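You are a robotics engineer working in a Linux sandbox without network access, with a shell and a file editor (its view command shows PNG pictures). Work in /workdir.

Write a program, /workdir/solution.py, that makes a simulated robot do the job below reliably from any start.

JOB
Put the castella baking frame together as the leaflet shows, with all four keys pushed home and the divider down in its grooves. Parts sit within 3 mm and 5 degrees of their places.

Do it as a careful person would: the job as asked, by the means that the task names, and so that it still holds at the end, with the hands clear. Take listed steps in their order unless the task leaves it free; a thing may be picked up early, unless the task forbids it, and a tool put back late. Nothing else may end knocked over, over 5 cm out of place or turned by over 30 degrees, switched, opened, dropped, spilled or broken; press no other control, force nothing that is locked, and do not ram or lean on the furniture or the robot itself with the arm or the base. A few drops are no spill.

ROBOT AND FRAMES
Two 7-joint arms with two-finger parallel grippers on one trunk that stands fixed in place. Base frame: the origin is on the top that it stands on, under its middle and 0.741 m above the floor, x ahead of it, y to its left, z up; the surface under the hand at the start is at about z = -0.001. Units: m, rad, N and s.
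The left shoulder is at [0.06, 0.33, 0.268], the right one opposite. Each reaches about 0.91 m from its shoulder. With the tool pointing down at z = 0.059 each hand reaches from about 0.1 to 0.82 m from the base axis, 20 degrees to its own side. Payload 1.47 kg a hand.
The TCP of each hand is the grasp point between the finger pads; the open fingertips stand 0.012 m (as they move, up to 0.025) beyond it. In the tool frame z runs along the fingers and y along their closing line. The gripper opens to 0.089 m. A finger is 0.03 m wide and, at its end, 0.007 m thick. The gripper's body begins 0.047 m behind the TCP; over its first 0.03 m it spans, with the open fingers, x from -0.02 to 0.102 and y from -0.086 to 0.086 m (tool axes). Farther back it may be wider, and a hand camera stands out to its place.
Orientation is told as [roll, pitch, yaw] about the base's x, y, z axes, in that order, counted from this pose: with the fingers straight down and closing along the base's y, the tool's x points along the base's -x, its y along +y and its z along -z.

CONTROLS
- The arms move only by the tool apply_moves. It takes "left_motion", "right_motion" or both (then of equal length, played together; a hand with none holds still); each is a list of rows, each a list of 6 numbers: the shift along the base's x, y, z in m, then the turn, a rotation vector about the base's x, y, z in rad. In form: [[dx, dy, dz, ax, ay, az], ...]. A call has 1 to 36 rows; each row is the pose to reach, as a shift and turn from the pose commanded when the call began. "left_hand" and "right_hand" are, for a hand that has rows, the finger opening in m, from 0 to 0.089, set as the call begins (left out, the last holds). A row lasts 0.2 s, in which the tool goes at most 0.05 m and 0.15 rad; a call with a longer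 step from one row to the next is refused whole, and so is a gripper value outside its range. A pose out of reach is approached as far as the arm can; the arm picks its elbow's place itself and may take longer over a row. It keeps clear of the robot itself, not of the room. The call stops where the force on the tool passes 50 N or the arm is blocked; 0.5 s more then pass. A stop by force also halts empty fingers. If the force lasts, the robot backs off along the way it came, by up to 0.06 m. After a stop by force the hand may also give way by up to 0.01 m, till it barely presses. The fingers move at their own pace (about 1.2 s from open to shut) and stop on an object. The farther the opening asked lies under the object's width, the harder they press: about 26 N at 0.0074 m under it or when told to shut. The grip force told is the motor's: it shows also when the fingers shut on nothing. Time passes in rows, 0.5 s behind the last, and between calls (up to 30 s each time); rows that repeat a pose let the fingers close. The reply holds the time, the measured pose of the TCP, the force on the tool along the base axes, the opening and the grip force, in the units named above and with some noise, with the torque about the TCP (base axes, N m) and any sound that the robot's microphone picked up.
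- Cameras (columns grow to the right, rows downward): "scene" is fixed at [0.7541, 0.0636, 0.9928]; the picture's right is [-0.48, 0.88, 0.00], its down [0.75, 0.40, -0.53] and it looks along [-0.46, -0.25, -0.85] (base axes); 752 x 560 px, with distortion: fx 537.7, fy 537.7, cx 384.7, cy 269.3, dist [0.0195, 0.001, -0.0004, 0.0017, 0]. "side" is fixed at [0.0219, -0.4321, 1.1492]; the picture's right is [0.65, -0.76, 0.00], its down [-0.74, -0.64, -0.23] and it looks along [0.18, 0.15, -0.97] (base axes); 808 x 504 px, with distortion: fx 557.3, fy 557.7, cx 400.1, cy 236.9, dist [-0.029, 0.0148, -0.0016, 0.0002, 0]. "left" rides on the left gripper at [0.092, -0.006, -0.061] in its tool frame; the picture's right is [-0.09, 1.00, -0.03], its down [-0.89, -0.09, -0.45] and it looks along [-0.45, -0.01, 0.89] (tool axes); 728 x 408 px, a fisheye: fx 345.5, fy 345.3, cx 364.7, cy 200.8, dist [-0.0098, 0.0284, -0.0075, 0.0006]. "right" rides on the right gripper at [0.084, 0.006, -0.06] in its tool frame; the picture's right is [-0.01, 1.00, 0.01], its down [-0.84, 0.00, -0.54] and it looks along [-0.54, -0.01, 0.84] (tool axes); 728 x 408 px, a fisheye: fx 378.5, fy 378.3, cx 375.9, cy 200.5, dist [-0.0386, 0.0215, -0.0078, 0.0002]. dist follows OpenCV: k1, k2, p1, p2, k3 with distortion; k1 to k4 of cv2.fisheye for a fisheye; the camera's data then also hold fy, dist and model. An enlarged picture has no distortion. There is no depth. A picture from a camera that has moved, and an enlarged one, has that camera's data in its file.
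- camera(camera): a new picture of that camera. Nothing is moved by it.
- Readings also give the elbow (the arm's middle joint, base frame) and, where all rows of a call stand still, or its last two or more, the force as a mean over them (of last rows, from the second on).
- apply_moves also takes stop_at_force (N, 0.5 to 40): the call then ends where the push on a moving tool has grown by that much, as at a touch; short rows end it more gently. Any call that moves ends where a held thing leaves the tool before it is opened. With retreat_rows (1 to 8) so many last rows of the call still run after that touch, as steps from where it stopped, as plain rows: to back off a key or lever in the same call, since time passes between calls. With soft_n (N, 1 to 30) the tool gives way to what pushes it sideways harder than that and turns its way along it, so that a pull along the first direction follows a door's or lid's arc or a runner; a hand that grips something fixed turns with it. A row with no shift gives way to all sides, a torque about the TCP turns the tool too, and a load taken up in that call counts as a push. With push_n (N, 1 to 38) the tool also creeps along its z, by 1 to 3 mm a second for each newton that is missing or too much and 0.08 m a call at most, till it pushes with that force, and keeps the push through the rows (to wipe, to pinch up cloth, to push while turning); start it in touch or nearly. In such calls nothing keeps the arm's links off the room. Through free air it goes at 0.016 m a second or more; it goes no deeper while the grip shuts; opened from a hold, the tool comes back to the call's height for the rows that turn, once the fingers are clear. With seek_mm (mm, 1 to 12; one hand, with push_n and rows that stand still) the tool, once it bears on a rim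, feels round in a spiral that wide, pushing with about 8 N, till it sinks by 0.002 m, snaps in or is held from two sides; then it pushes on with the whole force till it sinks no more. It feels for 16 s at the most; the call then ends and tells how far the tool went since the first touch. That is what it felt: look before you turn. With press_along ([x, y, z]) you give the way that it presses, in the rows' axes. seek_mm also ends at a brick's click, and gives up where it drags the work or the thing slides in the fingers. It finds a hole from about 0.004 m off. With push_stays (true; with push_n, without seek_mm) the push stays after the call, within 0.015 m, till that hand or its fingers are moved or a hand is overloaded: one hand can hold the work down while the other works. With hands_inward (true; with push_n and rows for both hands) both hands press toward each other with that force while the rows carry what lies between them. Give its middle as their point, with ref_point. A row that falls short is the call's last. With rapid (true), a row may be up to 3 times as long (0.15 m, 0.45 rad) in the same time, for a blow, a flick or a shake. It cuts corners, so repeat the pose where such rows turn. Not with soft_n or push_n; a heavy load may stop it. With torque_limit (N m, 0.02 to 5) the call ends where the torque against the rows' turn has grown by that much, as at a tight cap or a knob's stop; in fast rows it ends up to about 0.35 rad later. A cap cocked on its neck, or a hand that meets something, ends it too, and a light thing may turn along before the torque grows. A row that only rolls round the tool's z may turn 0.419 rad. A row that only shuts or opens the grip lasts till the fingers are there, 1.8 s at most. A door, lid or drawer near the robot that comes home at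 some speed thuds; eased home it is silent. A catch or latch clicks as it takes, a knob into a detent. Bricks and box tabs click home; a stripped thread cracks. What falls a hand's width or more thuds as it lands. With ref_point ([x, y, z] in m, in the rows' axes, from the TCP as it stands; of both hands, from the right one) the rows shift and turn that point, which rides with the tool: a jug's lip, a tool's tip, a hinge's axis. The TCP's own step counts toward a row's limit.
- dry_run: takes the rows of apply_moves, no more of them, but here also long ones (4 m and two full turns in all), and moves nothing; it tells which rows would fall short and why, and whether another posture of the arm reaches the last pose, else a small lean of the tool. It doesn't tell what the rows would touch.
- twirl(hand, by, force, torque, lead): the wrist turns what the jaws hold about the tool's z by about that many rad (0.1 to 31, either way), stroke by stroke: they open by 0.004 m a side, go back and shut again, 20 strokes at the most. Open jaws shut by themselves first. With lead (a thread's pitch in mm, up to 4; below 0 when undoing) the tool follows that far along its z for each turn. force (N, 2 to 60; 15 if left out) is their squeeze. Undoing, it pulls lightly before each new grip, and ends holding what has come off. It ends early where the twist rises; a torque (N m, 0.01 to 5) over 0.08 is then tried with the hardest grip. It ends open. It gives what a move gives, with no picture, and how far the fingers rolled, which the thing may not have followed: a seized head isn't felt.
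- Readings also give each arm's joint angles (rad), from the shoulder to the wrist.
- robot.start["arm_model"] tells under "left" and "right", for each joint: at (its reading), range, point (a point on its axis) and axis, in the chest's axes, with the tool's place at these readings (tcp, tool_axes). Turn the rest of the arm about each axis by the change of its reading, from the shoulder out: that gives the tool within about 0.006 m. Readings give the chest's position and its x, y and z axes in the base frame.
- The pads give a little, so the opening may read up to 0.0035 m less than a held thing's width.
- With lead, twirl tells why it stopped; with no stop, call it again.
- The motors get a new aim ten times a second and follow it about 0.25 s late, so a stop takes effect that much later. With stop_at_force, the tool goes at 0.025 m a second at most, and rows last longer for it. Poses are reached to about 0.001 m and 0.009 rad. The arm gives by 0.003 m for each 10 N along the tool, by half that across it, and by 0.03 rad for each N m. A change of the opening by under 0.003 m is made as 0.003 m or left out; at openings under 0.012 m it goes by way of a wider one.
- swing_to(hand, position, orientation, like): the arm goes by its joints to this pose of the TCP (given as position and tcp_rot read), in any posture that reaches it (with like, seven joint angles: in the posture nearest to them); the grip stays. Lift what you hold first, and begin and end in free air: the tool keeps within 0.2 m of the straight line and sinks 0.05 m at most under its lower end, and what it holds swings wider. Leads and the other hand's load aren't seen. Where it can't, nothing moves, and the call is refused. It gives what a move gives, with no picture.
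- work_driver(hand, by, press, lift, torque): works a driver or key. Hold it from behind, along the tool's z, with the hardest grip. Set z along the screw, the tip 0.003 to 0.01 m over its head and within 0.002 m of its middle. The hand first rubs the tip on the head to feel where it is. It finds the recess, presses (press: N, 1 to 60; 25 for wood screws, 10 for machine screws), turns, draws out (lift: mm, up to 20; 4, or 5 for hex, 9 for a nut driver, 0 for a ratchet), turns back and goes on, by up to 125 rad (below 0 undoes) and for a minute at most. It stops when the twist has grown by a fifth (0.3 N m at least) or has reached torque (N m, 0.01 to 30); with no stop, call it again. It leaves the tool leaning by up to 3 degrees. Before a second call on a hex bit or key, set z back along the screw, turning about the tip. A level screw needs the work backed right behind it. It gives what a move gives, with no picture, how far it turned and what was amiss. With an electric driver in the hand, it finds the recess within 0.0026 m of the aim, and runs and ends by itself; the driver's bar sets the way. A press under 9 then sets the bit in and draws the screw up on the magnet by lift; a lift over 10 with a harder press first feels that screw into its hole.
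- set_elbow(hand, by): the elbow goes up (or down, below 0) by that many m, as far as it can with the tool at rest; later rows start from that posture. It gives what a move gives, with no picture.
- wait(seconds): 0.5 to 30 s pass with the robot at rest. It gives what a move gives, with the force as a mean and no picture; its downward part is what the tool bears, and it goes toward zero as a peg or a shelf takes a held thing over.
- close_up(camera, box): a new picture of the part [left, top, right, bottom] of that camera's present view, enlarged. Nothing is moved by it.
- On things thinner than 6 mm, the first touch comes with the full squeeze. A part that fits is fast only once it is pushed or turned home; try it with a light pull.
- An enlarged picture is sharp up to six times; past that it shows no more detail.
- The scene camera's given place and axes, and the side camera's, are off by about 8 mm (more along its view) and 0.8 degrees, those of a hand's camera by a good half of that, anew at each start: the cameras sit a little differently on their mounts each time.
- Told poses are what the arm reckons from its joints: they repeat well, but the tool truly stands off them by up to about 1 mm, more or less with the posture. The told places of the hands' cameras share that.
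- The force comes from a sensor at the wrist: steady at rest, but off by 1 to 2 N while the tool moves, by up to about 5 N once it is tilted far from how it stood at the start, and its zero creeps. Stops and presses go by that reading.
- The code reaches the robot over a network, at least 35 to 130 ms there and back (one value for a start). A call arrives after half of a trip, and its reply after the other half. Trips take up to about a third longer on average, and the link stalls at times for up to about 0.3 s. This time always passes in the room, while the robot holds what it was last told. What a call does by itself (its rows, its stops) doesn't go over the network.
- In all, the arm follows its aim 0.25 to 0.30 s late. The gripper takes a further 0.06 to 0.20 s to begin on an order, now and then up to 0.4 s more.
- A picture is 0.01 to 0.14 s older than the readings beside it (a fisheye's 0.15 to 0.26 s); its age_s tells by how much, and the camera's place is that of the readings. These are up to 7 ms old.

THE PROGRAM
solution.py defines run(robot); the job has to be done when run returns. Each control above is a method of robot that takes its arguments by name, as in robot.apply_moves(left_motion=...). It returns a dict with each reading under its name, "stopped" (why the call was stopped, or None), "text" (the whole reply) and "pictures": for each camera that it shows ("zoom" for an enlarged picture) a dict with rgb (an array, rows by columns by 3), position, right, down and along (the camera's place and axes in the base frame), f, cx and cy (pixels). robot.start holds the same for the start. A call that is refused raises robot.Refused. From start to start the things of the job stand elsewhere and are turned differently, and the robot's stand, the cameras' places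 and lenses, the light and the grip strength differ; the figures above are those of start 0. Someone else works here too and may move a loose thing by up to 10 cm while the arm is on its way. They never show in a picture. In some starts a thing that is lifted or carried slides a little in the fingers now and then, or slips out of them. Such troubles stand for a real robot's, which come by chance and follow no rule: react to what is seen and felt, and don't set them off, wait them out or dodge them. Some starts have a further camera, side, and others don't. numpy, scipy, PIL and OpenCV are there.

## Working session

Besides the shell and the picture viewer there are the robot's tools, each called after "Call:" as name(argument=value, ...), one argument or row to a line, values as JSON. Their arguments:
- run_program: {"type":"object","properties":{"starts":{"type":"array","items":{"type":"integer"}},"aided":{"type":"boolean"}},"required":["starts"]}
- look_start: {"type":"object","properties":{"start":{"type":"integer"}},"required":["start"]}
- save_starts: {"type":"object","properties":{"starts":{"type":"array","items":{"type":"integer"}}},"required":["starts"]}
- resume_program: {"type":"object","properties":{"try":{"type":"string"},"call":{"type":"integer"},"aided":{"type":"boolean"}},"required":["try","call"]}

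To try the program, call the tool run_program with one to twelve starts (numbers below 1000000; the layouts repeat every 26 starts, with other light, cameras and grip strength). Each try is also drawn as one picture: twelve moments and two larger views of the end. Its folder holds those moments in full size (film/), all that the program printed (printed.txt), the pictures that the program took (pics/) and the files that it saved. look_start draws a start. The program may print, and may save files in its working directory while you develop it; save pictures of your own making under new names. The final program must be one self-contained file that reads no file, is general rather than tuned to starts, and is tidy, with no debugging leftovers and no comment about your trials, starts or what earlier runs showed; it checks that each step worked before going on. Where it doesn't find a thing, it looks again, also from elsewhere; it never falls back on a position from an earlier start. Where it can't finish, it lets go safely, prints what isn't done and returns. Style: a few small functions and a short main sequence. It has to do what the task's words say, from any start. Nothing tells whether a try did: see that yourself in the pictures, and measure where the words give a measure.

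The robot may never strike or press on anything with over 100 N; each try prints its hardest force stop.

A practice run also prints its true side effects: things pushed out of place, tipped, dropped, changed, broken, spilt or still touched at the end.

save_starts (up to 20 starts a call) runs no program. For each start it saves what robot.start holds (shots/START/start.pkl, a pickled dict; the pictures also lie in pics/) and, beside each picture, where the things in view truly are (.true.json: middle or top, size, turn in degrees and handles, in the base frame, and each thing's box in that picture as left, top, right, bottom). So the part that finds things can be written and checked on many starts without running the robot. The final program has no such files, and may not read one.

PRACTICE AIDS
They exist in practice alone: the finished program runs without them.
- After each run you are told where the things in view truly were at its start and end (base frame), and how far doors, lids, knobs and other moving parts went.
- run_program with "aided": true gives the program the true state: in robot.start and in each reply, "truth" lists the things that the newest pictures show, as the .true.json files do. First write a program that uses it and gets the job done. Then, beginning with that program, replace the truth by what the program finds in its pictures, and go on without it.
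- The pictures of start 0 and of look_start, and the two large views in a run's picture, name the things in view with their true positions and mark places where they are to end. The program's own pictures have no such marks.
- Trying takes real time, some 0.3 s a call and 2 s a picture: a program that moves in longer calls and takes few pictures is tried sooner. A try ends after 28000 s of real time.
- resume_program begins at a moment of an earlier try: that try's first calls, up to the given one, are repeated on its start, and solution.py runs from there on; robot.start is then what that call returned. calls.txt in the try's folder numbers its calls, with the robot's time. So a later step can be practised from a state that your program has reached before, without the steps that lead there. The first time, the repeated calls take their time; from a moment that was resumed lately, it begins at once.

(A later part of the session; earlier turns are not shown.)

View /workdir/shots/24/pics/000_scene.png

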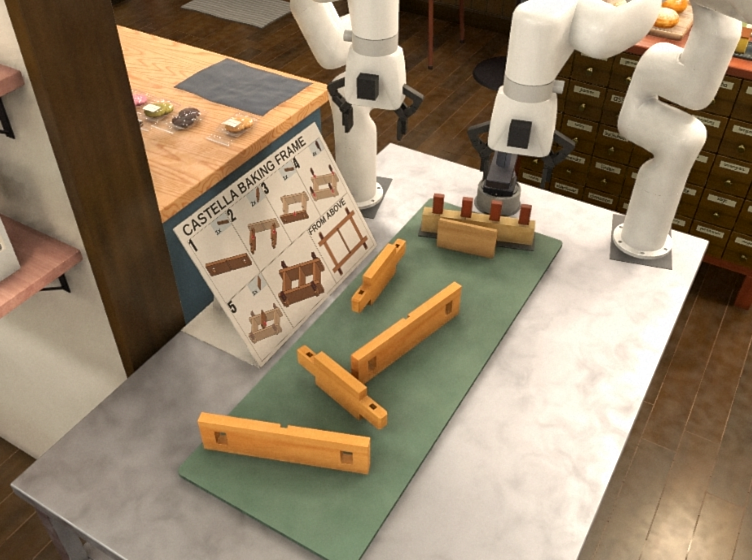

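```bash
cd /workdir && wc -l dev/*.py && cat dev/p1_geometry.py dev/p2_views.py
```

```text
   101 dev/dbg.py
   253 dev/p1_geometry.py
   140 dev/p2_views.py
   334 dev/p3_robot.py
   375 dev/p4_vision.py
   259 dev/p5_handling.py
   325 dev/p6_assembly.py
    29 dev/x1.py
    62 dev/x2.py
    27 dev/x3.py
    29 dev/x4.py
     4 dev/x5.py
    85 dev/x_base.py
  2023 total
"""Puts the castella baking frame together: a side, both ends, the other side, four keys, the divider.

Parts are found by fitting their edges to the pictures, which also calibrates the cameras.
Every move is checked beforehand against a box model of the arms and the bench, and every
step is checked afterwards by looking.
"""
import collections
import functools
import itertools

import cv2
import numpy as np
from scipy.spatial.transform import Rotation

X, Y, Z = np.eye(3)
NIL = np.zeros(3)
MM = 0.001
inv, norm = np.linalg.inv, np.linalg.norm


class Setback(Exception):
    """A step did not go as planned, so it has to be planned again from what is seen now."""


def attempt(step, *arguments):
    """The step's result, or None where it meets a setback."""
    try:
        return step(*arguments)
    except Setback:
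        return None


# ---------------------------------------------------------------- poses and boxes

def unit(v):
    return v / (norm(v, axis=-1, keepdims=True) + 1e-12)


def dot(a, b):
    return np.einsum("...i,...i", a, b)


def pose(at=NIL, turn=NIL):
    """4 x 4 poses from places and rotation vectors."""
    turn = np.array(turn, float)
    T = np.zeros(np.broadcast_shapes(np.shape(at), turn.shape)[:-1] + (4, 4))
    T[..., :3, :3] = Rotation.from_rotvec(turn.reshape(-1, 3)).as_matrix().reshape(turn.shape + (3,))
    T[..., :3, 3], T[..., 3, 3] = at, 1
    return T


def framed(at, x, y, z):
    """4 x 4 poses from places and axes."""
    top = np.stack(np.broadcast_arrays(x, y, z, at), -1)
    return np.concatenate([top, np.broadcast_to([0, 0, 0, 1.0], top.shape[:-2] + (1, 4))], -2)


def place(T):
    return T[..., :3, 3]


def axis(T, k):
    return T[..., :3, k]


def apply(T, points):
    return points @ T[..., :3, :3].swapaxes(-1, -2) + place(T)[..., None, :]


def moved(T, shift=NIL, turn=NIL):
    """T shifted, and turned about its own origin, in base axes."""
    result = pose(shift, turn) @ T
    result[..., :3, 3] = place(T) + shift
    return result


def change(a, b):
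    """The shift and turn that take pose a to the poses b."""
    turn = b[..., :3, :3] @ a[..., :3, :3].swapaxes(-1, -2)
    turn = Rotation.from_matrix(turn.reshape(-1, 3, 3)).as_rotvec().reshape(turn.shape[:-1])
    return np.concatenate([place(b) - place(a), turn], -1)


def near(a, b, shift, turn):
    way = change(a, b)
    return (norm(way[..., :3], axis=-1) < shift) & (norm(way[..., 3:], axis=-1) < turn)


def line(a, b, step, turn=0.1):
    """Evenly spaced poses from a to b."""
    way = change(a, b)
    t = np.linspace(0, 1, 2 + int(max(norm(way[:3]) / step, norm(way[3:]) / turn)))[:, None]
    return moved(a, t * way[:3], t * way[3:])


def choices(*values):
    """Every combination of the values, as one column for each kind."""
    return [column.reshape(-1, 1) for column in np.meshgrid(*values)]


def boxes(*spans):
    """Boxes (three axes, middle, half sizes) from spans x0, x1, y0, y1, z0, z1 in mm."""
    spans = np.reshape(spans, (-1, 3, 2)) * MM
    axes = np.broadcast_to(np.eye(3), (len(spans), 3, 3))
    return np.concatenate([axes, spans.mean(2)[:, None], np.ptp(spans, axis=2)[:, None] / 2], 1)


def placed(T, solid, scale=1.0):
    """The boxes of a solid at each of the poses T."""
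    result = (solid * np.c_[[1, 1, 1, scale, scale]]) @ T[..., None, :3, :3].swapaxes(-1, -2)
    result[..., 3, :] += place(T)[..., None, :]
    result[..., 4, :] = solid[:, 4] * scale
    return result


def grown(solid, margin):
    return solid + np.c_[[0, 0, 0, 0, margin]]


def separation(a, b):
    """How far apart boxes are, pair by pair, along their best separating axis."""
    a, b = (np.ascontiguousarray(np.moveaxis(c, 0, -1), np.float32) for c in (a, b))
    crossed = np.cross(a[:3, None], b[None, :3], axis=2).reshape((9,) + a.shape[1:])
    ways = np.ascontiguousarray(np.concatenate([a[:3], b[:3], crossed + 1e-4]))
    spokes = np.concatenate([a[:3] * a[4, :, None], b[:3] * b[4, :, None], a[3:4] - b[3:4]])
    spans = abs(np.einsum("win,kin->kwn", ways, spokes))
    return ((spans[6] - spans[:6].sum(0)) / norm(ways, axis=1)).max(0)


def gap(solids, others, enough=0.03):
    """The clearance, up to `enough`, between each of the solids and the other boxes."""
    own = solids.reshape(-1, 5, 3)
    reach, other_reach = (np.einsum("nki,nk->in", abs(c[:, :3]), c[:, 4]) for c in (own, others))
    i, j = np.nonzero(np.all([abs(own[:, 3, k, None] - others[:, 3, k]) < reach[k, :, None] + (other_reach[k] + enough)
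                              for k in range(3)], 0))
    result = np.full(len(own), float(enough))
    for first in range(0, len(i), 2000):
        batch = slice(first, first + 2000)
        np.minimum.at(result, i[batch], separation(own[i[batch]], others[j[batch]]).astype(float))
    return result.reshape(solids.shape[:-2]).min(-1)


def first_hit(eye, rays, solid):
    """How far each ray from the eye goes before it enters one of the boxes."""
    start = dot(solid[:, :3], (eye - solid[:, 3])[:, None]).astype(np.float32)
    half = (solid[:, 4] - 0.02 * MM).astype(np.float32)
    enter, leave = -np.inf, np.inf
    for k in range(3):
        pace = (1 / (rays @ solid[:, k].T + 1e-9)).astype(np.float32)
        middle, span = -start[:, k] * pace, half[:, k] * abs(pace)
        enter, leave = np.maximum(enter, middle - span), np.minimum(leave, middle + span)
    return np.where((enter < leave) & (enter > 0), enter, np.inf).min(1, initial=np.inf)


# ---------------------------------------------------------------- the parts' shapes

def ring(points):
    return list(zip(points, points[1:] + points[:1]))


def loft(*rings):
    """The edges of a solid that runs through these rings of points."""
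    rails = [edge for a, b in zip(rings, rings[1:]) for edge in zip(a, b)]
    return ring(rings[0]) + ring(rings[-1]) + rails


def level_ring(x0, x1, y, z):
    return [(x0, -y, z), (x1, -y, z), (x1, y, z), (x0, y, z)]


def both_ends(edges):
    return edges + [[(-x, y, z) for x, y, z in edge] for edge in edges]


class Shape:
    """A part at its nominal size, given in mm: x runs along it, y through it and z up."""

    def __init__(self, name, edges, bulk, solid=None, alike=(), similar=(), spacing=7, bevel=0):
        self.name = name
        self.bulk = boxes(*bulk)                    # its outline; the first box is the one to grip
        self.solid = boxes(*(solid or bulk))        # with its holes
        self.half = (abs(self.bulk[:, 3]) + self.bulk[:, 4]).max(0)
        self.alike = pose(turn=np.pi * np.array([NIL, *alike]))         # half turns that change nothing
        self.similar = pose(turn=np.pi * np.array([NIL, *similar]))     # half turns that change little
        points, tangents = [], []
        for a, b in np.array(edges, float):
            count = max(2 + 2 * bevel, round(norm(b - a) / spacing))
            points += [a + (b - a) * (k + 1) / (count + 1) for k in range(count)]
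            tangents += [unit(b - a)] * count
        self.points, self.tangents = np.array(points) * MM, np.array(tangents)
        self.bevels = bevel * MM * (abs(self.points - self.bulk[0, 3]) < self.bulk[0, 4] + 1e-6).all(1)
        around = unit(np.array(list(itertools.product((-2, -0.7, 0.7, 2), repeat=3))))
        self.inward = unit(self.contains(self.points[:, None] + 2.5 * MM * around) @ around)
        cloud = np.random.default_rng(0).uniform(-1, 1, (400, 3)) * self.half
        self.inside = cloud[self.contains(cloud, MM)][:48]

    def contains(self, points, margin=0.0):
        return (abs(points[..., None, :] - self.solid[:, 3]) < self.solid[:, 4] - margin).all(-1).any(-1)


def side_shape():
    outline = [(-133, -9), (133, -9), (133, 9), (5.6, 9), (5.6, 3.1), (-5.6, 3.1), (-5.6, 9), (-133, 9)]
    mortise = [(90.25, -15.8), (109.75, -15.8), (109.75, 15.8), (90.25, 15.8)]
    edges = loft(*([(x, y, z) for x, y in outline] for z in (-35, 35)))
    edges += both_ends(loft(*([(x, y, z) for x, z in mortise] for y in (-9, 9))))
    solid = [(-6, 6, -9, 3.1, -35, 35)]
    for s in (-1, 1):
        solid += [(5.6 * s, 90.25 * s, -9, 9, -35, 35), (109.75 * s, 133 * s, -9, 9, -35, 35),
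                  (90 * s, 110 * s, -9, 9, 15.8, 35), (90 * s, 110 * s, -9, 9, -35, -15.8)]
    return Shape("long side", edges, [(-133, 133, -9, 9, -35, 35)], solid, alike=[Y], similar=[Z])


def end_shape():
    def section(x, y, z):
        return [(x, -y, -z), (x, y, -z), (x, y, z), (x, -y, z)]

    edges = loft(section(99.5, 9, 15.2), section(103.5, 7, 13.2))[4:]
    for s in (-1, 1):
        edges += ring(level_ring(72.4, 84, 4.35, 15.2 * s)) + [[(55, -9, 35 * s), (55, 9, 35 * s)]]
        for y in (-9, 9):
            steps = [(0, y, 35 * s), (55, y, 35 * s), (55, y, 15.2 * s), (99.5, y, 15.2 * s)]
            edges += list(zip(steps, steps[1:]))
    body = (-55, 55, -9, 9, -35, 35)
    solid = [body] + [(-99.5 - 2 * c, 99.5 + 2 * c, c - 9, 9 - c, c - 15.2, 15.2 - c) for c in (0, 1, 2)]
    return Shape("short end", both_ends(edges), [body, (-103.5, 103.5, -9, 9, -15.2, 15.2)], solid,
                 alike=[X, Y, Z], spacing=5)


def divider_shape():
    rings = [level_ring(c - 60.8, 60.8 - c, 5 - c, z) for c, z in ((1.2, -35), (0, -32), (0, 32), (1.2, 35))]
    solid = [(-60.8, 60.8, -5, 5, -32, 32), (-59.6, 59.6, -3.8, 3.8, -35, 35)]
    return Shape("divider", loft(*rings[1:3]) + ring(rings[0]) + ring(rings[3]), [(-60.8, 60.8, -5, 5, -35, 35)],
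                 solid, alike=[X, Y, Z], spacing=6)


def key_shape():
    """The shank is flush with the head on the -x side, which goes against the frame."""
    head, shank = (-11, 11, -7, 7, -2.3, 42.9), (-11, -1, -4, 4, -42.9, -2.3)
    edges = loft(level_ring(-11, 11, 7, -2.3), level_ring(-11, 11, 7, 42.9))
    edges += loft(level_ring(-11, -1, 4, -2.7), level_ring(-11, -1, 4, -18),
                  level_ring(-11, -4.1, 4, -38.5), level_ring(-10, -5, 2.85, -42.9))[4:]
    solid = [head, (-11, -1, -4, 4, -18, -2), (-11, -2.6, -4, 4, -28, -2), (-11, -4.1, -4, 4, -38.5, -2),
             (-10, -5, -2.85, 2.85, -42.9, -2)]
    return Shape("key", edges, [head, shank], solid, similar=[Z], spacing=3, bevel=1)


def holder_shape():
    edges = loft(level_ring(-119, 119, 14.2, -19.5), level_ring(-119, 119, 14.2, 24.2))
    block = (-119, 119, -14.2, 14.2, -19.5, 24)
    return Shape("key holder", edges, [block, (-125, 125, -31, 31, -24, -18)], [block], alike=[Z])


SIDE, END, DIVIDER, KEY, HOLDER = side_shape(), end_shape(), divider_shape(), key_shape(), holder_shape()
from p1_geometry import *


# ---------------------------------------------------------------- cameras and pictures

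class Camera:
    """What has been learnt about one camera: how it sits off its told pose, and its colour cast."""

    def __init__(self, name):
        self.name, self.error, self.tint = name, np.zeros(6), None

    def nudge(self, by):
        self.error = self.error + by


class View:
    """One picture, with the boxes of the robot and of the parts as they stood when it was taken."""

    def __init__(self, camera, picture, screens):
        self.camera, self.lens, self.error = camera, picture, np.zeros(6)
        rough = framed(*(np.array(picture[k], float) for k in ("position", "right", "down", "along")))
        self.told = pose(place(rough), Rotation.from_matrix(rough[:3, :3]).as_rotvec())
        self.screens = screens
        self.focal = np.array([picture["f"], picture.get("fy", picture["f"])])
        self.middle = np.array([picture["cx"], picture["cy"]]) - 0.5
        self.rgb = cv2.GaussianBlur(picture["rgb"].astype(np.float32), (0, 0), 0.7)
        self.size = np.array(self.rgb.shape[1::-1])
        level = np.log(cv2.GaussianBlur(self.rgb, (0, 0), 0.8) + 8)
        self.tone = np.dstack([level[..., :2] - level[..., 1:], level[..., 1]])
        self.wood = self.redwood = None

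    @property
    def T(self):
        return moved(self.told @ pose(*self.camera.error.reshape(2, 3)), *self.error.reshape(2, 3))

    def nudge(self, by):
        self.error = self.error + by

    def radius(self, angle):
        """How far from the picture's middle a ray at this angle to the lens axis lands."""
        k = self.lens.get("dist", np.zeros(5))
        if self.lens.get("model") == "fisheye":
            return angle * np.polyval([k[3], k[2], k[1], k[0], 1], angle * angle)
        return np.tan(angle) * np.polyval([k[4], k[1], k[0], 1], np.tan(angle) ** 2)

    def project(self, points):
        """The pixels of these points, and which of them are in the picture."""
        T = self.T.astype(points.dtype)
        local = (points - place(T)) @ T[:3, :3]
        off = np.hypot(local[..., 0], local[..., 1]) + 1e-12
        angle = np.arctan2(off, local[..., 2])
        flat = local[..., :2] * (self.radius(np.minimum(angle, 1.1)) / off)[..., None]
        if self.lens.get("model") == "radial":
            skew = np.array(self.lens["dist"][3:1:-1])
            flat = flat * (1 + 2 * flat @ skew)[..., None] + skew * dot(flat, flat)[..., None]
        pixels = flat * self.focal + self.middle
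        return pixels, (angle < 0.98) & (pixels > 1).all(-1) & (pixels < self.size - 2).all(-1)

    def rays(self, step):
        """The direction of every step-th pixel."""
        pixels = np.dstack(np.meshgrid(*(np.arange(step // 2, n, step) for n in self.size)))
        flat, angles = (pixels - self.middle) / self.focal, np.linspace(0, 1.1, 100)
        angle = np.interp(norm(flat, axis=2), self.radius(angles), angles)[..., None]
        return np.dstack([unit(flat) * np.sin(angle), np.cos(angle)]) @ self.T[:3, :3].T

    def sees(self, points, solid=boxes()):
        """Which of the points are in the picture and hidden neither by the robot nor by the solid."""
        seen, eye = self.project(points)[1], place(self.T)
        rays = points[seen] - eye
        seen[seen] = first_hit(eye, unit(rays), np.concatenate([self.screens, solid])) > norm(rays, axis=1) - MM
        return seen

    def mark_wood(self, board_points):
        """Rates each pixel from 0 to 1 as wood, and as the keys' dark red wood, by its tone against the board's."""
        tones = sample(self.tone, self.project(board_points[self.sees(board_points)])[0])
        if self.camera.tint is None and len(tones) > len(board_points) / 5:
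            self.camera.tint = np.median(tones[tones[:, 0] < np.percentile(tones[:, 0], 30) + 0.08], 0)
        tone = self.tone - (self.neutral() + [-0.1, 0.21, -0.5] if self.camera.tint is None else self.camera.tint)
        self.wood = np.clip((tone @ [1, 0.45, 0] - 0.09) / 0.14, 0, 1).astype(np.float32)
        self.redwood = np.clip((tone @ [1, -0.3, -0.2] - 0.42) / 0.2, 0, 1).astype(np.float32) * self.wood

    def hidden(self):
        """The pixels that the robot covers."""
        rays = self.rays(8)
        hidden = np.isfinite(first_hit(place(self.T), rays.reshape(-1, 3), grown(self.screens, MM)))
        return cv2.resize(hidden.reshape(rays.shape[:2]).astype(np.float32), self.size)

    @property
    def maybe_wood(self):
        return np.maximum(self.wood, self.hidden)

    def neutral(self):
        """The tone of the brighter grey things in the picture."""
        pale = self.tone[(norm(self.tone[..., :2] - [0.03, 0.05], axis=2) < 0.2) & (self.rgb.max(2) < 250)]
        blue = pale @ [0, -1, 1]
        return np.median(pale[blue >= np.percentile(blue, 75)], 0) if len(pale) else np.array([0, 0, 5.0])

    def green(self):
        tone = cv2.GaussianBlur(self.tone, (0, 0), 1.5) - self.neutral()
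        return (tone @ [-2, 1, 0] > 0.2) & (tone[..., 0] < -0.02)


def sample(image, pixels):
    """The image's values at the nearest pixels."""
    column, row = np.moveaxis(np.rint(pixels).astype(int), -1, 0)
    return image[row.clip(0, image.shape[0] - 1), column.clip(0, image.shape[1] - 1)]


def find_board(views, level):
    """The pose of the green board's top, with x along it, and its half length and width."""
    cell = 0.005
    grid = np.dstack(np.broadcast_arrays(*np.meshgrid(np.arange(-0.2, 1.2, cell), np.arange(-1, 1, cell)), level))
    votes, looks = np.zeros((2,) + grid.shape[:2])
    for view in views:
        seen = view.sees(grid.reshape(-1, 3)).reshape(looks.shape)
        looks += seen
        votes += seen & sample(view.green(), view.project(grid)[0])
    mask = cv2.morphologyEx((votes > looks / 3.5).astype(np.uint8), cv2.MORPH_OPEN, np.ones((5, 5)))
    count, labels = cv2.connectedComponents(cv2.dilate(mask, np.ones((13, 13))))
    if count < 2:
        raise Setback("the board is not in sight")
    cells = np.argwhere((labels == np.bincount(labels[mask > 0]).argmax()) & (mask > 0))
    points = grid[tuple(cells.T)]
    frames = pose(turn=Z * np.radians(np.arange(0, 180, 0.5))[:, None])
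    spans = np.percentile(apply(inv(frames), points), [0.5, 99.5], axis=1)
    best = np.argmin(spans[1, :, 1] - spans[0, :, 1])
    return frames[best] @ pose(spans[:, best].mean(0)), np.ptp(spans[:, best, :2], axis=0) / 2 / 0.99


def print_beside(board, views):
    """How much black print on a pale ground the pictures show along the board's +y edge."""
    along, up = np.random.default_rng(0).uniform(0, 1, (2, 3000))
    points = apply(board, np.c_[0.36 * along - 0.18, 0.205 + 0.11 * up, 0.03 + 0.19 * up])
    marks = []
    for view in views:
        grey, patch = np.log(view.rgb[..., 1] + 8), np.ones((9, 9))
        ink = (cv2.morphologyEx(grey, cv2.MORPH_BLACKHAT, patch) > 0.25) & (cv2.dilate(grey, patch) > np.percentile(grey, 60))
        marks.append(sample(ink, view.project(points[view.sees(points)])[0]))
    return np.concatenate(marks + [[0]]).mean()
```

```bash
cd /workdir && cat dev/p3_robot.py
```

```text
from p2_views import *


# ---------------------------------------------------------------- the robot and the bench

WIDEST = 0.089
MOST_ROWS = 36
RISES = np.array([0, 15, 30, 45, 60, 80, 100, 120, 150, 190, 240, 300, 360]) * MM
PALM = boxes((-24, 24, -46, 46, -85, -47), (-38, 38, -48, 48, -205, -85), (20, 104, -22, 22, -115, -47),
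             (-68, -30, -18, 18, -127, -81))
TRUNK = boxes((-110, 55, -65, 65, 0, 135), (-75, 25, -40, 40, 0, 1200))
JOINT_RANGE = np.array([[-2.2, -0.85, -1, 0.75, -1.9, 0.35, -2.93], [2.2, 1.6, 1, 2.95, 1.9, 2.2, 2.93]])
TUCKED = np.array([0, -0.62, 0, 2.19, 0, 1.57, 0])
DOWN = pose(turn=np.pi * Y)


def fingertip(opening):
    """How far the fingertips stand beyond the TCP."""
    return np.sqrt(0.055 ** 2 - (opening / 2 - 0.009) ** 2) - 0.030


def fingers(opening):
    """The fingers' pads, backs and knuckles as boxes in the tool frame."""
    y, z = opening / 2 / MM, fingertip(opening) / MM
    pieces = (15, 6, 0, 43), (8, 10.5, 5, 43), (13, 22, 42, 56), (13, 42, 54, 80)
    return boxes(*((-x, x, s * y, s * (y + thick), z - root, z - tip) for x, thick, tip, root in pieces for s in (-1, 1)))


class Part:
    def __init__(self, shape, T, resting=True):
        self.shape, self.T, self.resting = shape, T, resting

    def nudge(self, by):
        self.T = moved(self.T, by[:3], by[3:])


class Arm:
    """The joints and links of one arm, which always works with its elbow up."""

    def __init__(self, start, name, tool):
        model = start["arm_model"][name]
        chest = framed(np.array(start["chest position"]), *np.array(start["chest axes"]))
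        self.points, self.axes = apply(chest, np.array(model["point"])), unit(np.array(model["axis"]) @ chest[:3, :3].T)
        self.zero, self.tool, self.sense = np.array(model["at"]), tool, np.sign(self.axes[0, 2])
        self.shoulder, _, elbow, wrist, _, flange = self.points[1:]
        self.upper, self.fore = norm(elbow - self.shoulder), norm(wrist - elbow)
        self.kinks = np.arccos(abs(dot(self.axes[[2, 4]], unit(np.array([elbow - self.shoulder, wrist - elbow])))))
        self.length = dot(place(tool) - wrist, axis(tool, 2))
        heel = place(tool) - self.length * axis(tool, 2)
        self.crank = norm(heel - wrist)
        self.column = placed(pose(self.shoulder), boxes((-65, 65, -65, 65, -270, -60)))
        self.limbs = {}
        for joint, a, b, hinge, inner, outer, thick in ((5, wrist, heel, 5, 52, 52, 50), (3, elbow, wrist, 3, 58, 108, 55),
                                                        (2, self.shoulder, elbow, 3, 102, 60, 58)):
            x, y = unit(b - a), -self.sense * self.axes[hinge]
            limb = boxes((-thick, norm(b - a) / MM + 45, -inner, outer, -thick, thick))
            self.limbs[joint] = placed(framed(a, x, y, np.cross(x, y)), limb)

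    def joints(self, T):
        """The joint angles at these tool poses."""
        z = axis(T, 2)
        wrist = heel = place(T) - self.length * z - self.shoulder
        for _ in range(8):
            out, span = unit(wrist * [1, 1, 0]), norm(wrist, axis=-1).clip(0.06, self.upper + self.fore - 1e-6)
            slope = np.arctan2(dot(wrist, out), wrist[..., 2])
            upper = slope - self.kinks[0] - np.arccos((self.upper ** 2 + span ** 2 - self.fore ** 2) / (2 * self.upper * span))
            fore = slope + self.kinks[1] + np.arccos((self.fore ** 2 + span ** 2 - self.upper ** 2) / (2 * self.fore * span))
            forearm = out * np.sin(fore)[..., None] + Z * np.cos(fore)[..., None]
            hinge = unit(np.cross(forearm, z))
            crank = np.cross(z, hinge)
            wrist = heel - self.crank * crank
        across = np.cross(Z, out)
        return np.stack([self.sense * np.arctan2(out[..., 1], out[..., 0]), upper, 0 * upper, fore - upper,
                         self.sense * np.arctan2(dot(np.cross(across, hinge), forearm), dot(across, hinge)),
                         np.arccos(dot(forearm, z).clip(-1, 1)),
                         self.sense * np.arctan2(-dot(crank, axis(T, 1)), dot(crank, axis(T, 0)))], -1)

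    def links(self, angles):
        """How each link has moved, at these joint angles, from where it was at the start."""
        turns = pose(self.points, (angles - self.zero)[..., None] * self.axes) @ pose(-self.points)
        return list(itertools.accumulate(np.moveaxis(turns, -3, 0), np.matmul))

    def tool_at(self, angles):
        return self.links(angles)[-1] @ self.tool

    def reaches(self, T, leeway=0.0):
        """Which tool poses the arm takes without being stretched, cramped or near a joint's limit."""
        angles, heel = self.joints(T), place(T) - self.length * axis(T, 2) - self.shoulder
        within = (angles > JOINT_RANGE[0] - leeway) & (angles < JOINT_RANGE[1] + leeway)
        return within.all(-1) & (norm(heel[..., :2], axis=-1) > 0.19 - leeway / 4)

    def body(self, T, angles, opening):
        """The boxes of fingers, gripper and arm."""
        links = self.links(angles)
        return np.concatenate([placed(T, np.concatenate([fingers(opening), PALM]))]
                              + [placed(links[joint], limb) for joint, limb in self.limbs.items()], -3)


class Hand(Arm):
    """One arm's readings and moves."""

    def __init__(self, cell, name):
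        self.cell, self.name = cell, name
        self.load = self.hold = self.width = None
        super().__init__(cell.reply, name, self.T)
        self.aim, self.nest, self.parked = self.T, None, self.column
        self.bracket = inv(self.T) @ View(None, cell.reply["pictures"][name], None).told

    def reading(self, what):
        return np.array(self.cell.reply[f"{self.name}_{what}"], float)

    @property
    def T(self):
        return pose(self.reading("position"), Rotation.from_euler("xyz", self.reading("tcp_rot")).as_rotvec()) @ DOWN

    @property
    def angles(self):
        return self.reading("joint angles")

    @property
    def opening(self):
        return float(self.reading("grip_width"))

    @property
    def other(self):
        return next(hand for hand in self.cell.hands if hand is not self)

    def standing(self):
        return self.body(self.T, self.angles, self.opening)

    def room(self, T, opening, obstacles, carried=None, angles=None):
        """The clearance at these tool poses; carried are boxes in the tool frame."""
        body = self.body(T, self.joints(T) if angles is None else angles, opening)
        others = np.concatenate([obstacles, self.cell.furniture, self.cell.ground, TRUNK, self.other.column])
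        room = np.minimum(gap(body, others), gap(body[..., :-3, :, :], self.column))
        if carried is not None:
            room = np.minimum(room, gap(placed(T, carried), np.concatenate([others, self.column])))
        return room

    def present_room(self, T, angles=None, sway=0.0):
        """The clearance at these tool poses for the hand and its load, with all else as it stands."""
        cell = self.cell
        obstacles = np.concatenate([cell.bulk(p for p in cell.parts if p is not self.load), self.other.standing()])
        carried = grown(placed(self.hold, self.load.shape.bulk, cell.scale), sway) if self.load else None
        return self.room(T, self.opening, obstacles, carried, angles)

    def route(self, goal):
        """The poses to go through on a clear way to the goal: up as far as needed, across and down."""
        ends = np.array([self.aim, goal])
        slack = min(self.present_room(self.aim), 0) - 2 * MM, 0
        headroom = RISES[np.cumprod(self.reaches(moved(ends[:, None], Z * RISES[1:, None]), 0.15), 1).sum(1)]

        @functools.cache
        def raised(height):
            rises = (height - place(ends)[:, 2]).clip(0, headroom)
            tops = moved(ends, Z * rises[:, None])
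            angles = np.where([[rises[0] > 0], [True]], self.joints(tops), self.angles)
            clear = all(self.present_room(line(*pair, 0.01)).min() > least for *pair, least in zip(ends, tops, slack))
            return tops, angles, self.present_room(tops, angles).min() if clear else -1

        detours = (0, 0.5), (0.3, 0.5), (0.6, 0.5), (1, 0.5), (1, 0.15), (1, 0.85)
        for margin, (tuck, share), height in itertools.product((0.012, 0.003), detours, place(ends)[:, 2].min() + RISES):
            tops, (first, last), room = raised(height)
            middle = first + share * (last - first)
            middle[1:6] += tuck * (TUCKED - middle)[1:6]
            stops = [first, middle, last] if tuck or abs(last[0] - first[0]) > 1.1 else [first, last]
            angles = np.concatenate([np.linspace(a, b, 48 // (len(stops) - 1)) for a, b in zip(stops, stops[1:])])
            if room > margin and self.present_room(self.tool_at(angles), angles, margin).min() > margin:
                return [tops[0], *map(self.tool_at, stops[1:-1]), tops[1]]
        raise Setback(f"the {self.name} hand has no clear way")

    def travel(self, goal, insist=True):
        """Takes the hand, and what it holds, through free air to the goal; an idle other hand makes way."""
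        if not self.reaches(goal, 0.12):
            raise Setback(f"the {self.name} hand cannot reach its goal")
        route = attempt(self.route, goal)
        if not route and insist and not self.other.load:
            self.other.park()
        top, *swings = route or self.route(goal)
        for move, T in [(self.glide, top), *((self.swing, T) for T in swings), (self.glide, goal)]:
            move = self.glide if near(self.aim, T, 0.03, 0.15) else move
            if not near(self.aim, T, 0.3 * MM, 0.003) and (move(T) or not near(self.T, T, 0.005, 0.05)):
                self.aim = self.T
                raise Setback(f"the {self.name} hand did not arrive ({self.cell.reply['stopped']})")

    def swing(self, goal):
        orientation = Rotation.from_matrix((goal @ DOWN)[:3, :3]).as_euler("xyz")
        return self.order(self.cell.robot.swing_to, goal, hand=self.name, position=place(goal).tolist(),
                          orientation=orientation.tolist(), like=self.joints(goal).tolist())

    def glide(self, goal, step=0.025, pause=0, opening=None, **options):
        """Goes straight to the goal and stays for `pause` rows; returns why it stopped early, if it did."""
        step = max(step, norm(place(goal) - place(self.aim)) / (MOST_ROWS - 1 - pause))
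        rows = change(self.aim, line(self.aim, goal, step)[1:]).tolist()
        options[f"{self.name}_motion"] = rows + rows[-1:] * pause
        if opening is not None:
            options[f"{self.name}_hand"] = float(min(opening, WIDEST))
        return self.order(self.cell.robot.apply_moves, goal, **options)

    def set_opening(self, opening):
        self.glide(self.aim, opening=opening)

    def order(self, control, goal, **arguments):
        try:
            self.cell.reply = control(**arguments)
        except self.cell.robot.Refused as refusal:
            raise Setback(f"a move of the {self.name} hand was refused ({refusal})") from None
        stopped = self.cell.reply["stopped"]
        self.aim = self.T if stopped else goal
        for hand in self.cell.hands:
            if hand.load:
                hand.check_load(lost=hand is self and "left the tool" in str(stopped))
        return stopped

    def check_load(self, lost=False):
        """Moves the load along with the hand, if the fingers still have it."""
        part = self.load
        way = change(part.T, self.T @ self.hold) * ([1, 1, 0, 0, 0, 1] if part.resting else 1)
        part.T = moved(part.T, way[:3], way[3:])
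        if lost or self.opening < self.width - 0.004:
            self.load = None
            raise Setback(f"a {part.shape.name} slipped out of the {self.name} hand")

    def park(self):
        """Folds the arm and turns it as far out of the way as there is room."""
        if self.nest is not None and near(self.aim, self.nest, MM, 0.01):
            return
        sweep, stretch, spin = np.meshgrid(np.arange(0.8, -1.1, -0.2), (0, 0.25, 0.5),
                                           (self.angles[6].clip(-2.2, 2.2), -2, -1, 0, 1, 2), indexing="ij")
        spots = self.tool_at(TUCKED + np.stack([sweep, stretch, 0 * spin, -stretch, 0 * spin, 0 * spin, spin], -1))
        room = self.room(spots, WIDEST, boxes()).min(2).clip(max=0.014)
        free = room.max(1) == room.max()
        farthest = free.argmax() + np.cumprod(free[free.argmax():]).sum() - 1
        self.travel(spots[farthest, room[farthest].argmax(), 0], insist=False)
        self.nest, self.parked = self.aim, self.standing()


class Cell:
    """The robot and all that is known of the bench in front of it."""

    def __init__(self, robot):
        self.robot, self.reply = robot, robot.start
        self.hands = [Hand(self, "left"), Hand(self, "right")]
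        self.cameras = {name: Camera(name) for name in robot.start["pictures"]}
        self.arms_at_start = np.concatenate([hand.standing() for hand in self.hands])
        self.parts, self.base, self.site, self.calibrated = [], None, boxes(), False
        self.rng, self.unrest = np.random.default_rng(0), 0.0
        self.scale, self.level = 1.0, 0.006
        self.board, self.board_half, self.furniture = None, None, None

    def find_bench(self, views):
        """Finds the board, and sets room aside for the leaflet beside it and for the wall behind that."""
        board, self.board_half = find_board(views, self.level)
        self.board = max((board, moved(board, turn=np.pi * Z)), key=lambda T: print_beside(T, views))
        wall = placed(self.board, boxes((-360, -140, 370, 600, 0, 1500), (-360, 250, 520, 600, 0, 1500)))
        wall[:, 3] += axis(self.board, 1) * (0.014 - gap(wall[:, None], self.arms_at_start)).clip(0)[:, None]
        leaflet = placed(self.board @ pose(0.178 * Y, -0.52 * X), boxes((-260, 260, 0, 60, -20, 305)))
        self.furniture = np.concatenate([leaflet, wall])
        for view in views:
            self.mark_wood(view)

    @property
    def ground(self):
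        x, y = self.board_half / MM
        return placed(moved(self.board, Z * (self.level - self.board[2, 3])),
                      boxes((-x, x, -y, y, -50, 0), (-3000, 3000, -3000, 3000, -500, -11.5)))

    def nudge(self, by):
        self.level, self.scale = self.level + by[0], self.scale + by[1]

    def settled(self, shape, T):
        """The poses T, raised or lowered to rest on the board; an upright key rests in its holder."""
        height = abs(T[..., 2, :3]) @ shape.half + 0.0075 * (shape is KEY) * (T[..., 2, 2] > 0.99)
        return moved(T, Z * (self.level + self.scale * height - T[..., 2, 3])[..., None])

    def on_board(self, points, margin=0.0):
        return (abs(apply(inv(self.board), points)[..., :2]) < self.board_half - margin).all(-1)

    def bulk(self, parts):
        return np.concatenate([boxes()] + [placed(p.T, p.shape.bulk, self.scale) for p in parts])

    def solid(self, parts):
        return np.concatenate([boxes()] + [placed(p.T, p.shape.solid, self.scale) for p in parts])

    def of(self, shape):
        return [part for part in self.parts if part.shape is shape]

    def view(self, name, picture):
        screens = [TRUNK]
        for hand in self.hands:
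            screens += [hand.column, placed(hand.T, fingers(hand.opening)) if hand.name == name else hand.standing()]
        view = View(self.cameras[name], picture, np.concatenate(screens))
        if self.board is not None:
            self.mark_wood(view)
        return view

    def mark_wood(self, view):
        spots = np.random.default_rng(0).uniform(-0.9, 0.9, (600, 3)) * np.r_[self.board_half, 0]
        view.mark_wood(apply(self.board, spots))

    def picture(self, name):
        return self.view(name, self.robot.camera(camera=name)["pictures"][name])


def aim_camera(hand, target, distance, dislike, lowest=0.0):
    """Points the camera at the target from the free place that dislike(joint angles, camera poses) rates lowest."""
    slants, headings, rolls, far = np.meshgrid(np.radians([0, 15, 30, 45, 60]), np.radians(np.arange(0, 360, 22.5)),
                                               np.radians(np.arange(0, 360, 22.5)), [1, 1.25, 1.6, 2.1])
    turns = [pose(turn=a.reshape(-1, 1) * k) for a, k in ((headings, Z), (np.pi + slants, Y), (rolls, Z))]
    eyes = pose(target) @ turns[0] @ turns[1] @ turns[2] @ pose(-Z * distance * far.reshape(-1, 1))
    tools = eyes @ inv(hand.bracket)
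    lean = np.arccos(-tools[:, 2, 2].clip(-1, 1))
    usable = hand.reaches(tools) & (lean < 0.8) & (tools[:, 2, 3] > lowest)
    cost = dislike(hand.joints(tools[usable]), eyes[usable]) + (0.6 * lean + 1.5 * far.ravel())[usable]
    tools = tools[usable][np.argsort(cost)[:np.isfinite(cost).sum()]]
    for first in range(0, len(tools), 40):
        batch = tools[first:first + 40]
        for tool in batch[hand.present_room(batch) > 0.022][:1]:
            if attempt(hand.route, tool):
                hand.travel(tool)
                return True
    return False


def scan(hand, targets, distance, lowest):
    """Pictures of the targets, with the wrist turned further for each, from steep and from slanted in turn."""
    views, spins = [], np.linspace(2.4, -2.4, len(targets)) * (1 if hand.angles[6] > 0 else -1)
    for target, spin, slant in zip(targets, spins, itertools.cycle((0.0, 0.7))):
        def dislike(angles, eyes):
            return abs(angles[:, 6] - spin) + 1.5 * abs(np.arccos(-eyes[:, 2, 2].clip(-1, 1)) - slant)

        if aim_camera(hand, target, distance, dislike, lowest):
            views.append(hand.cell.picture(hand.name))
    return views
```

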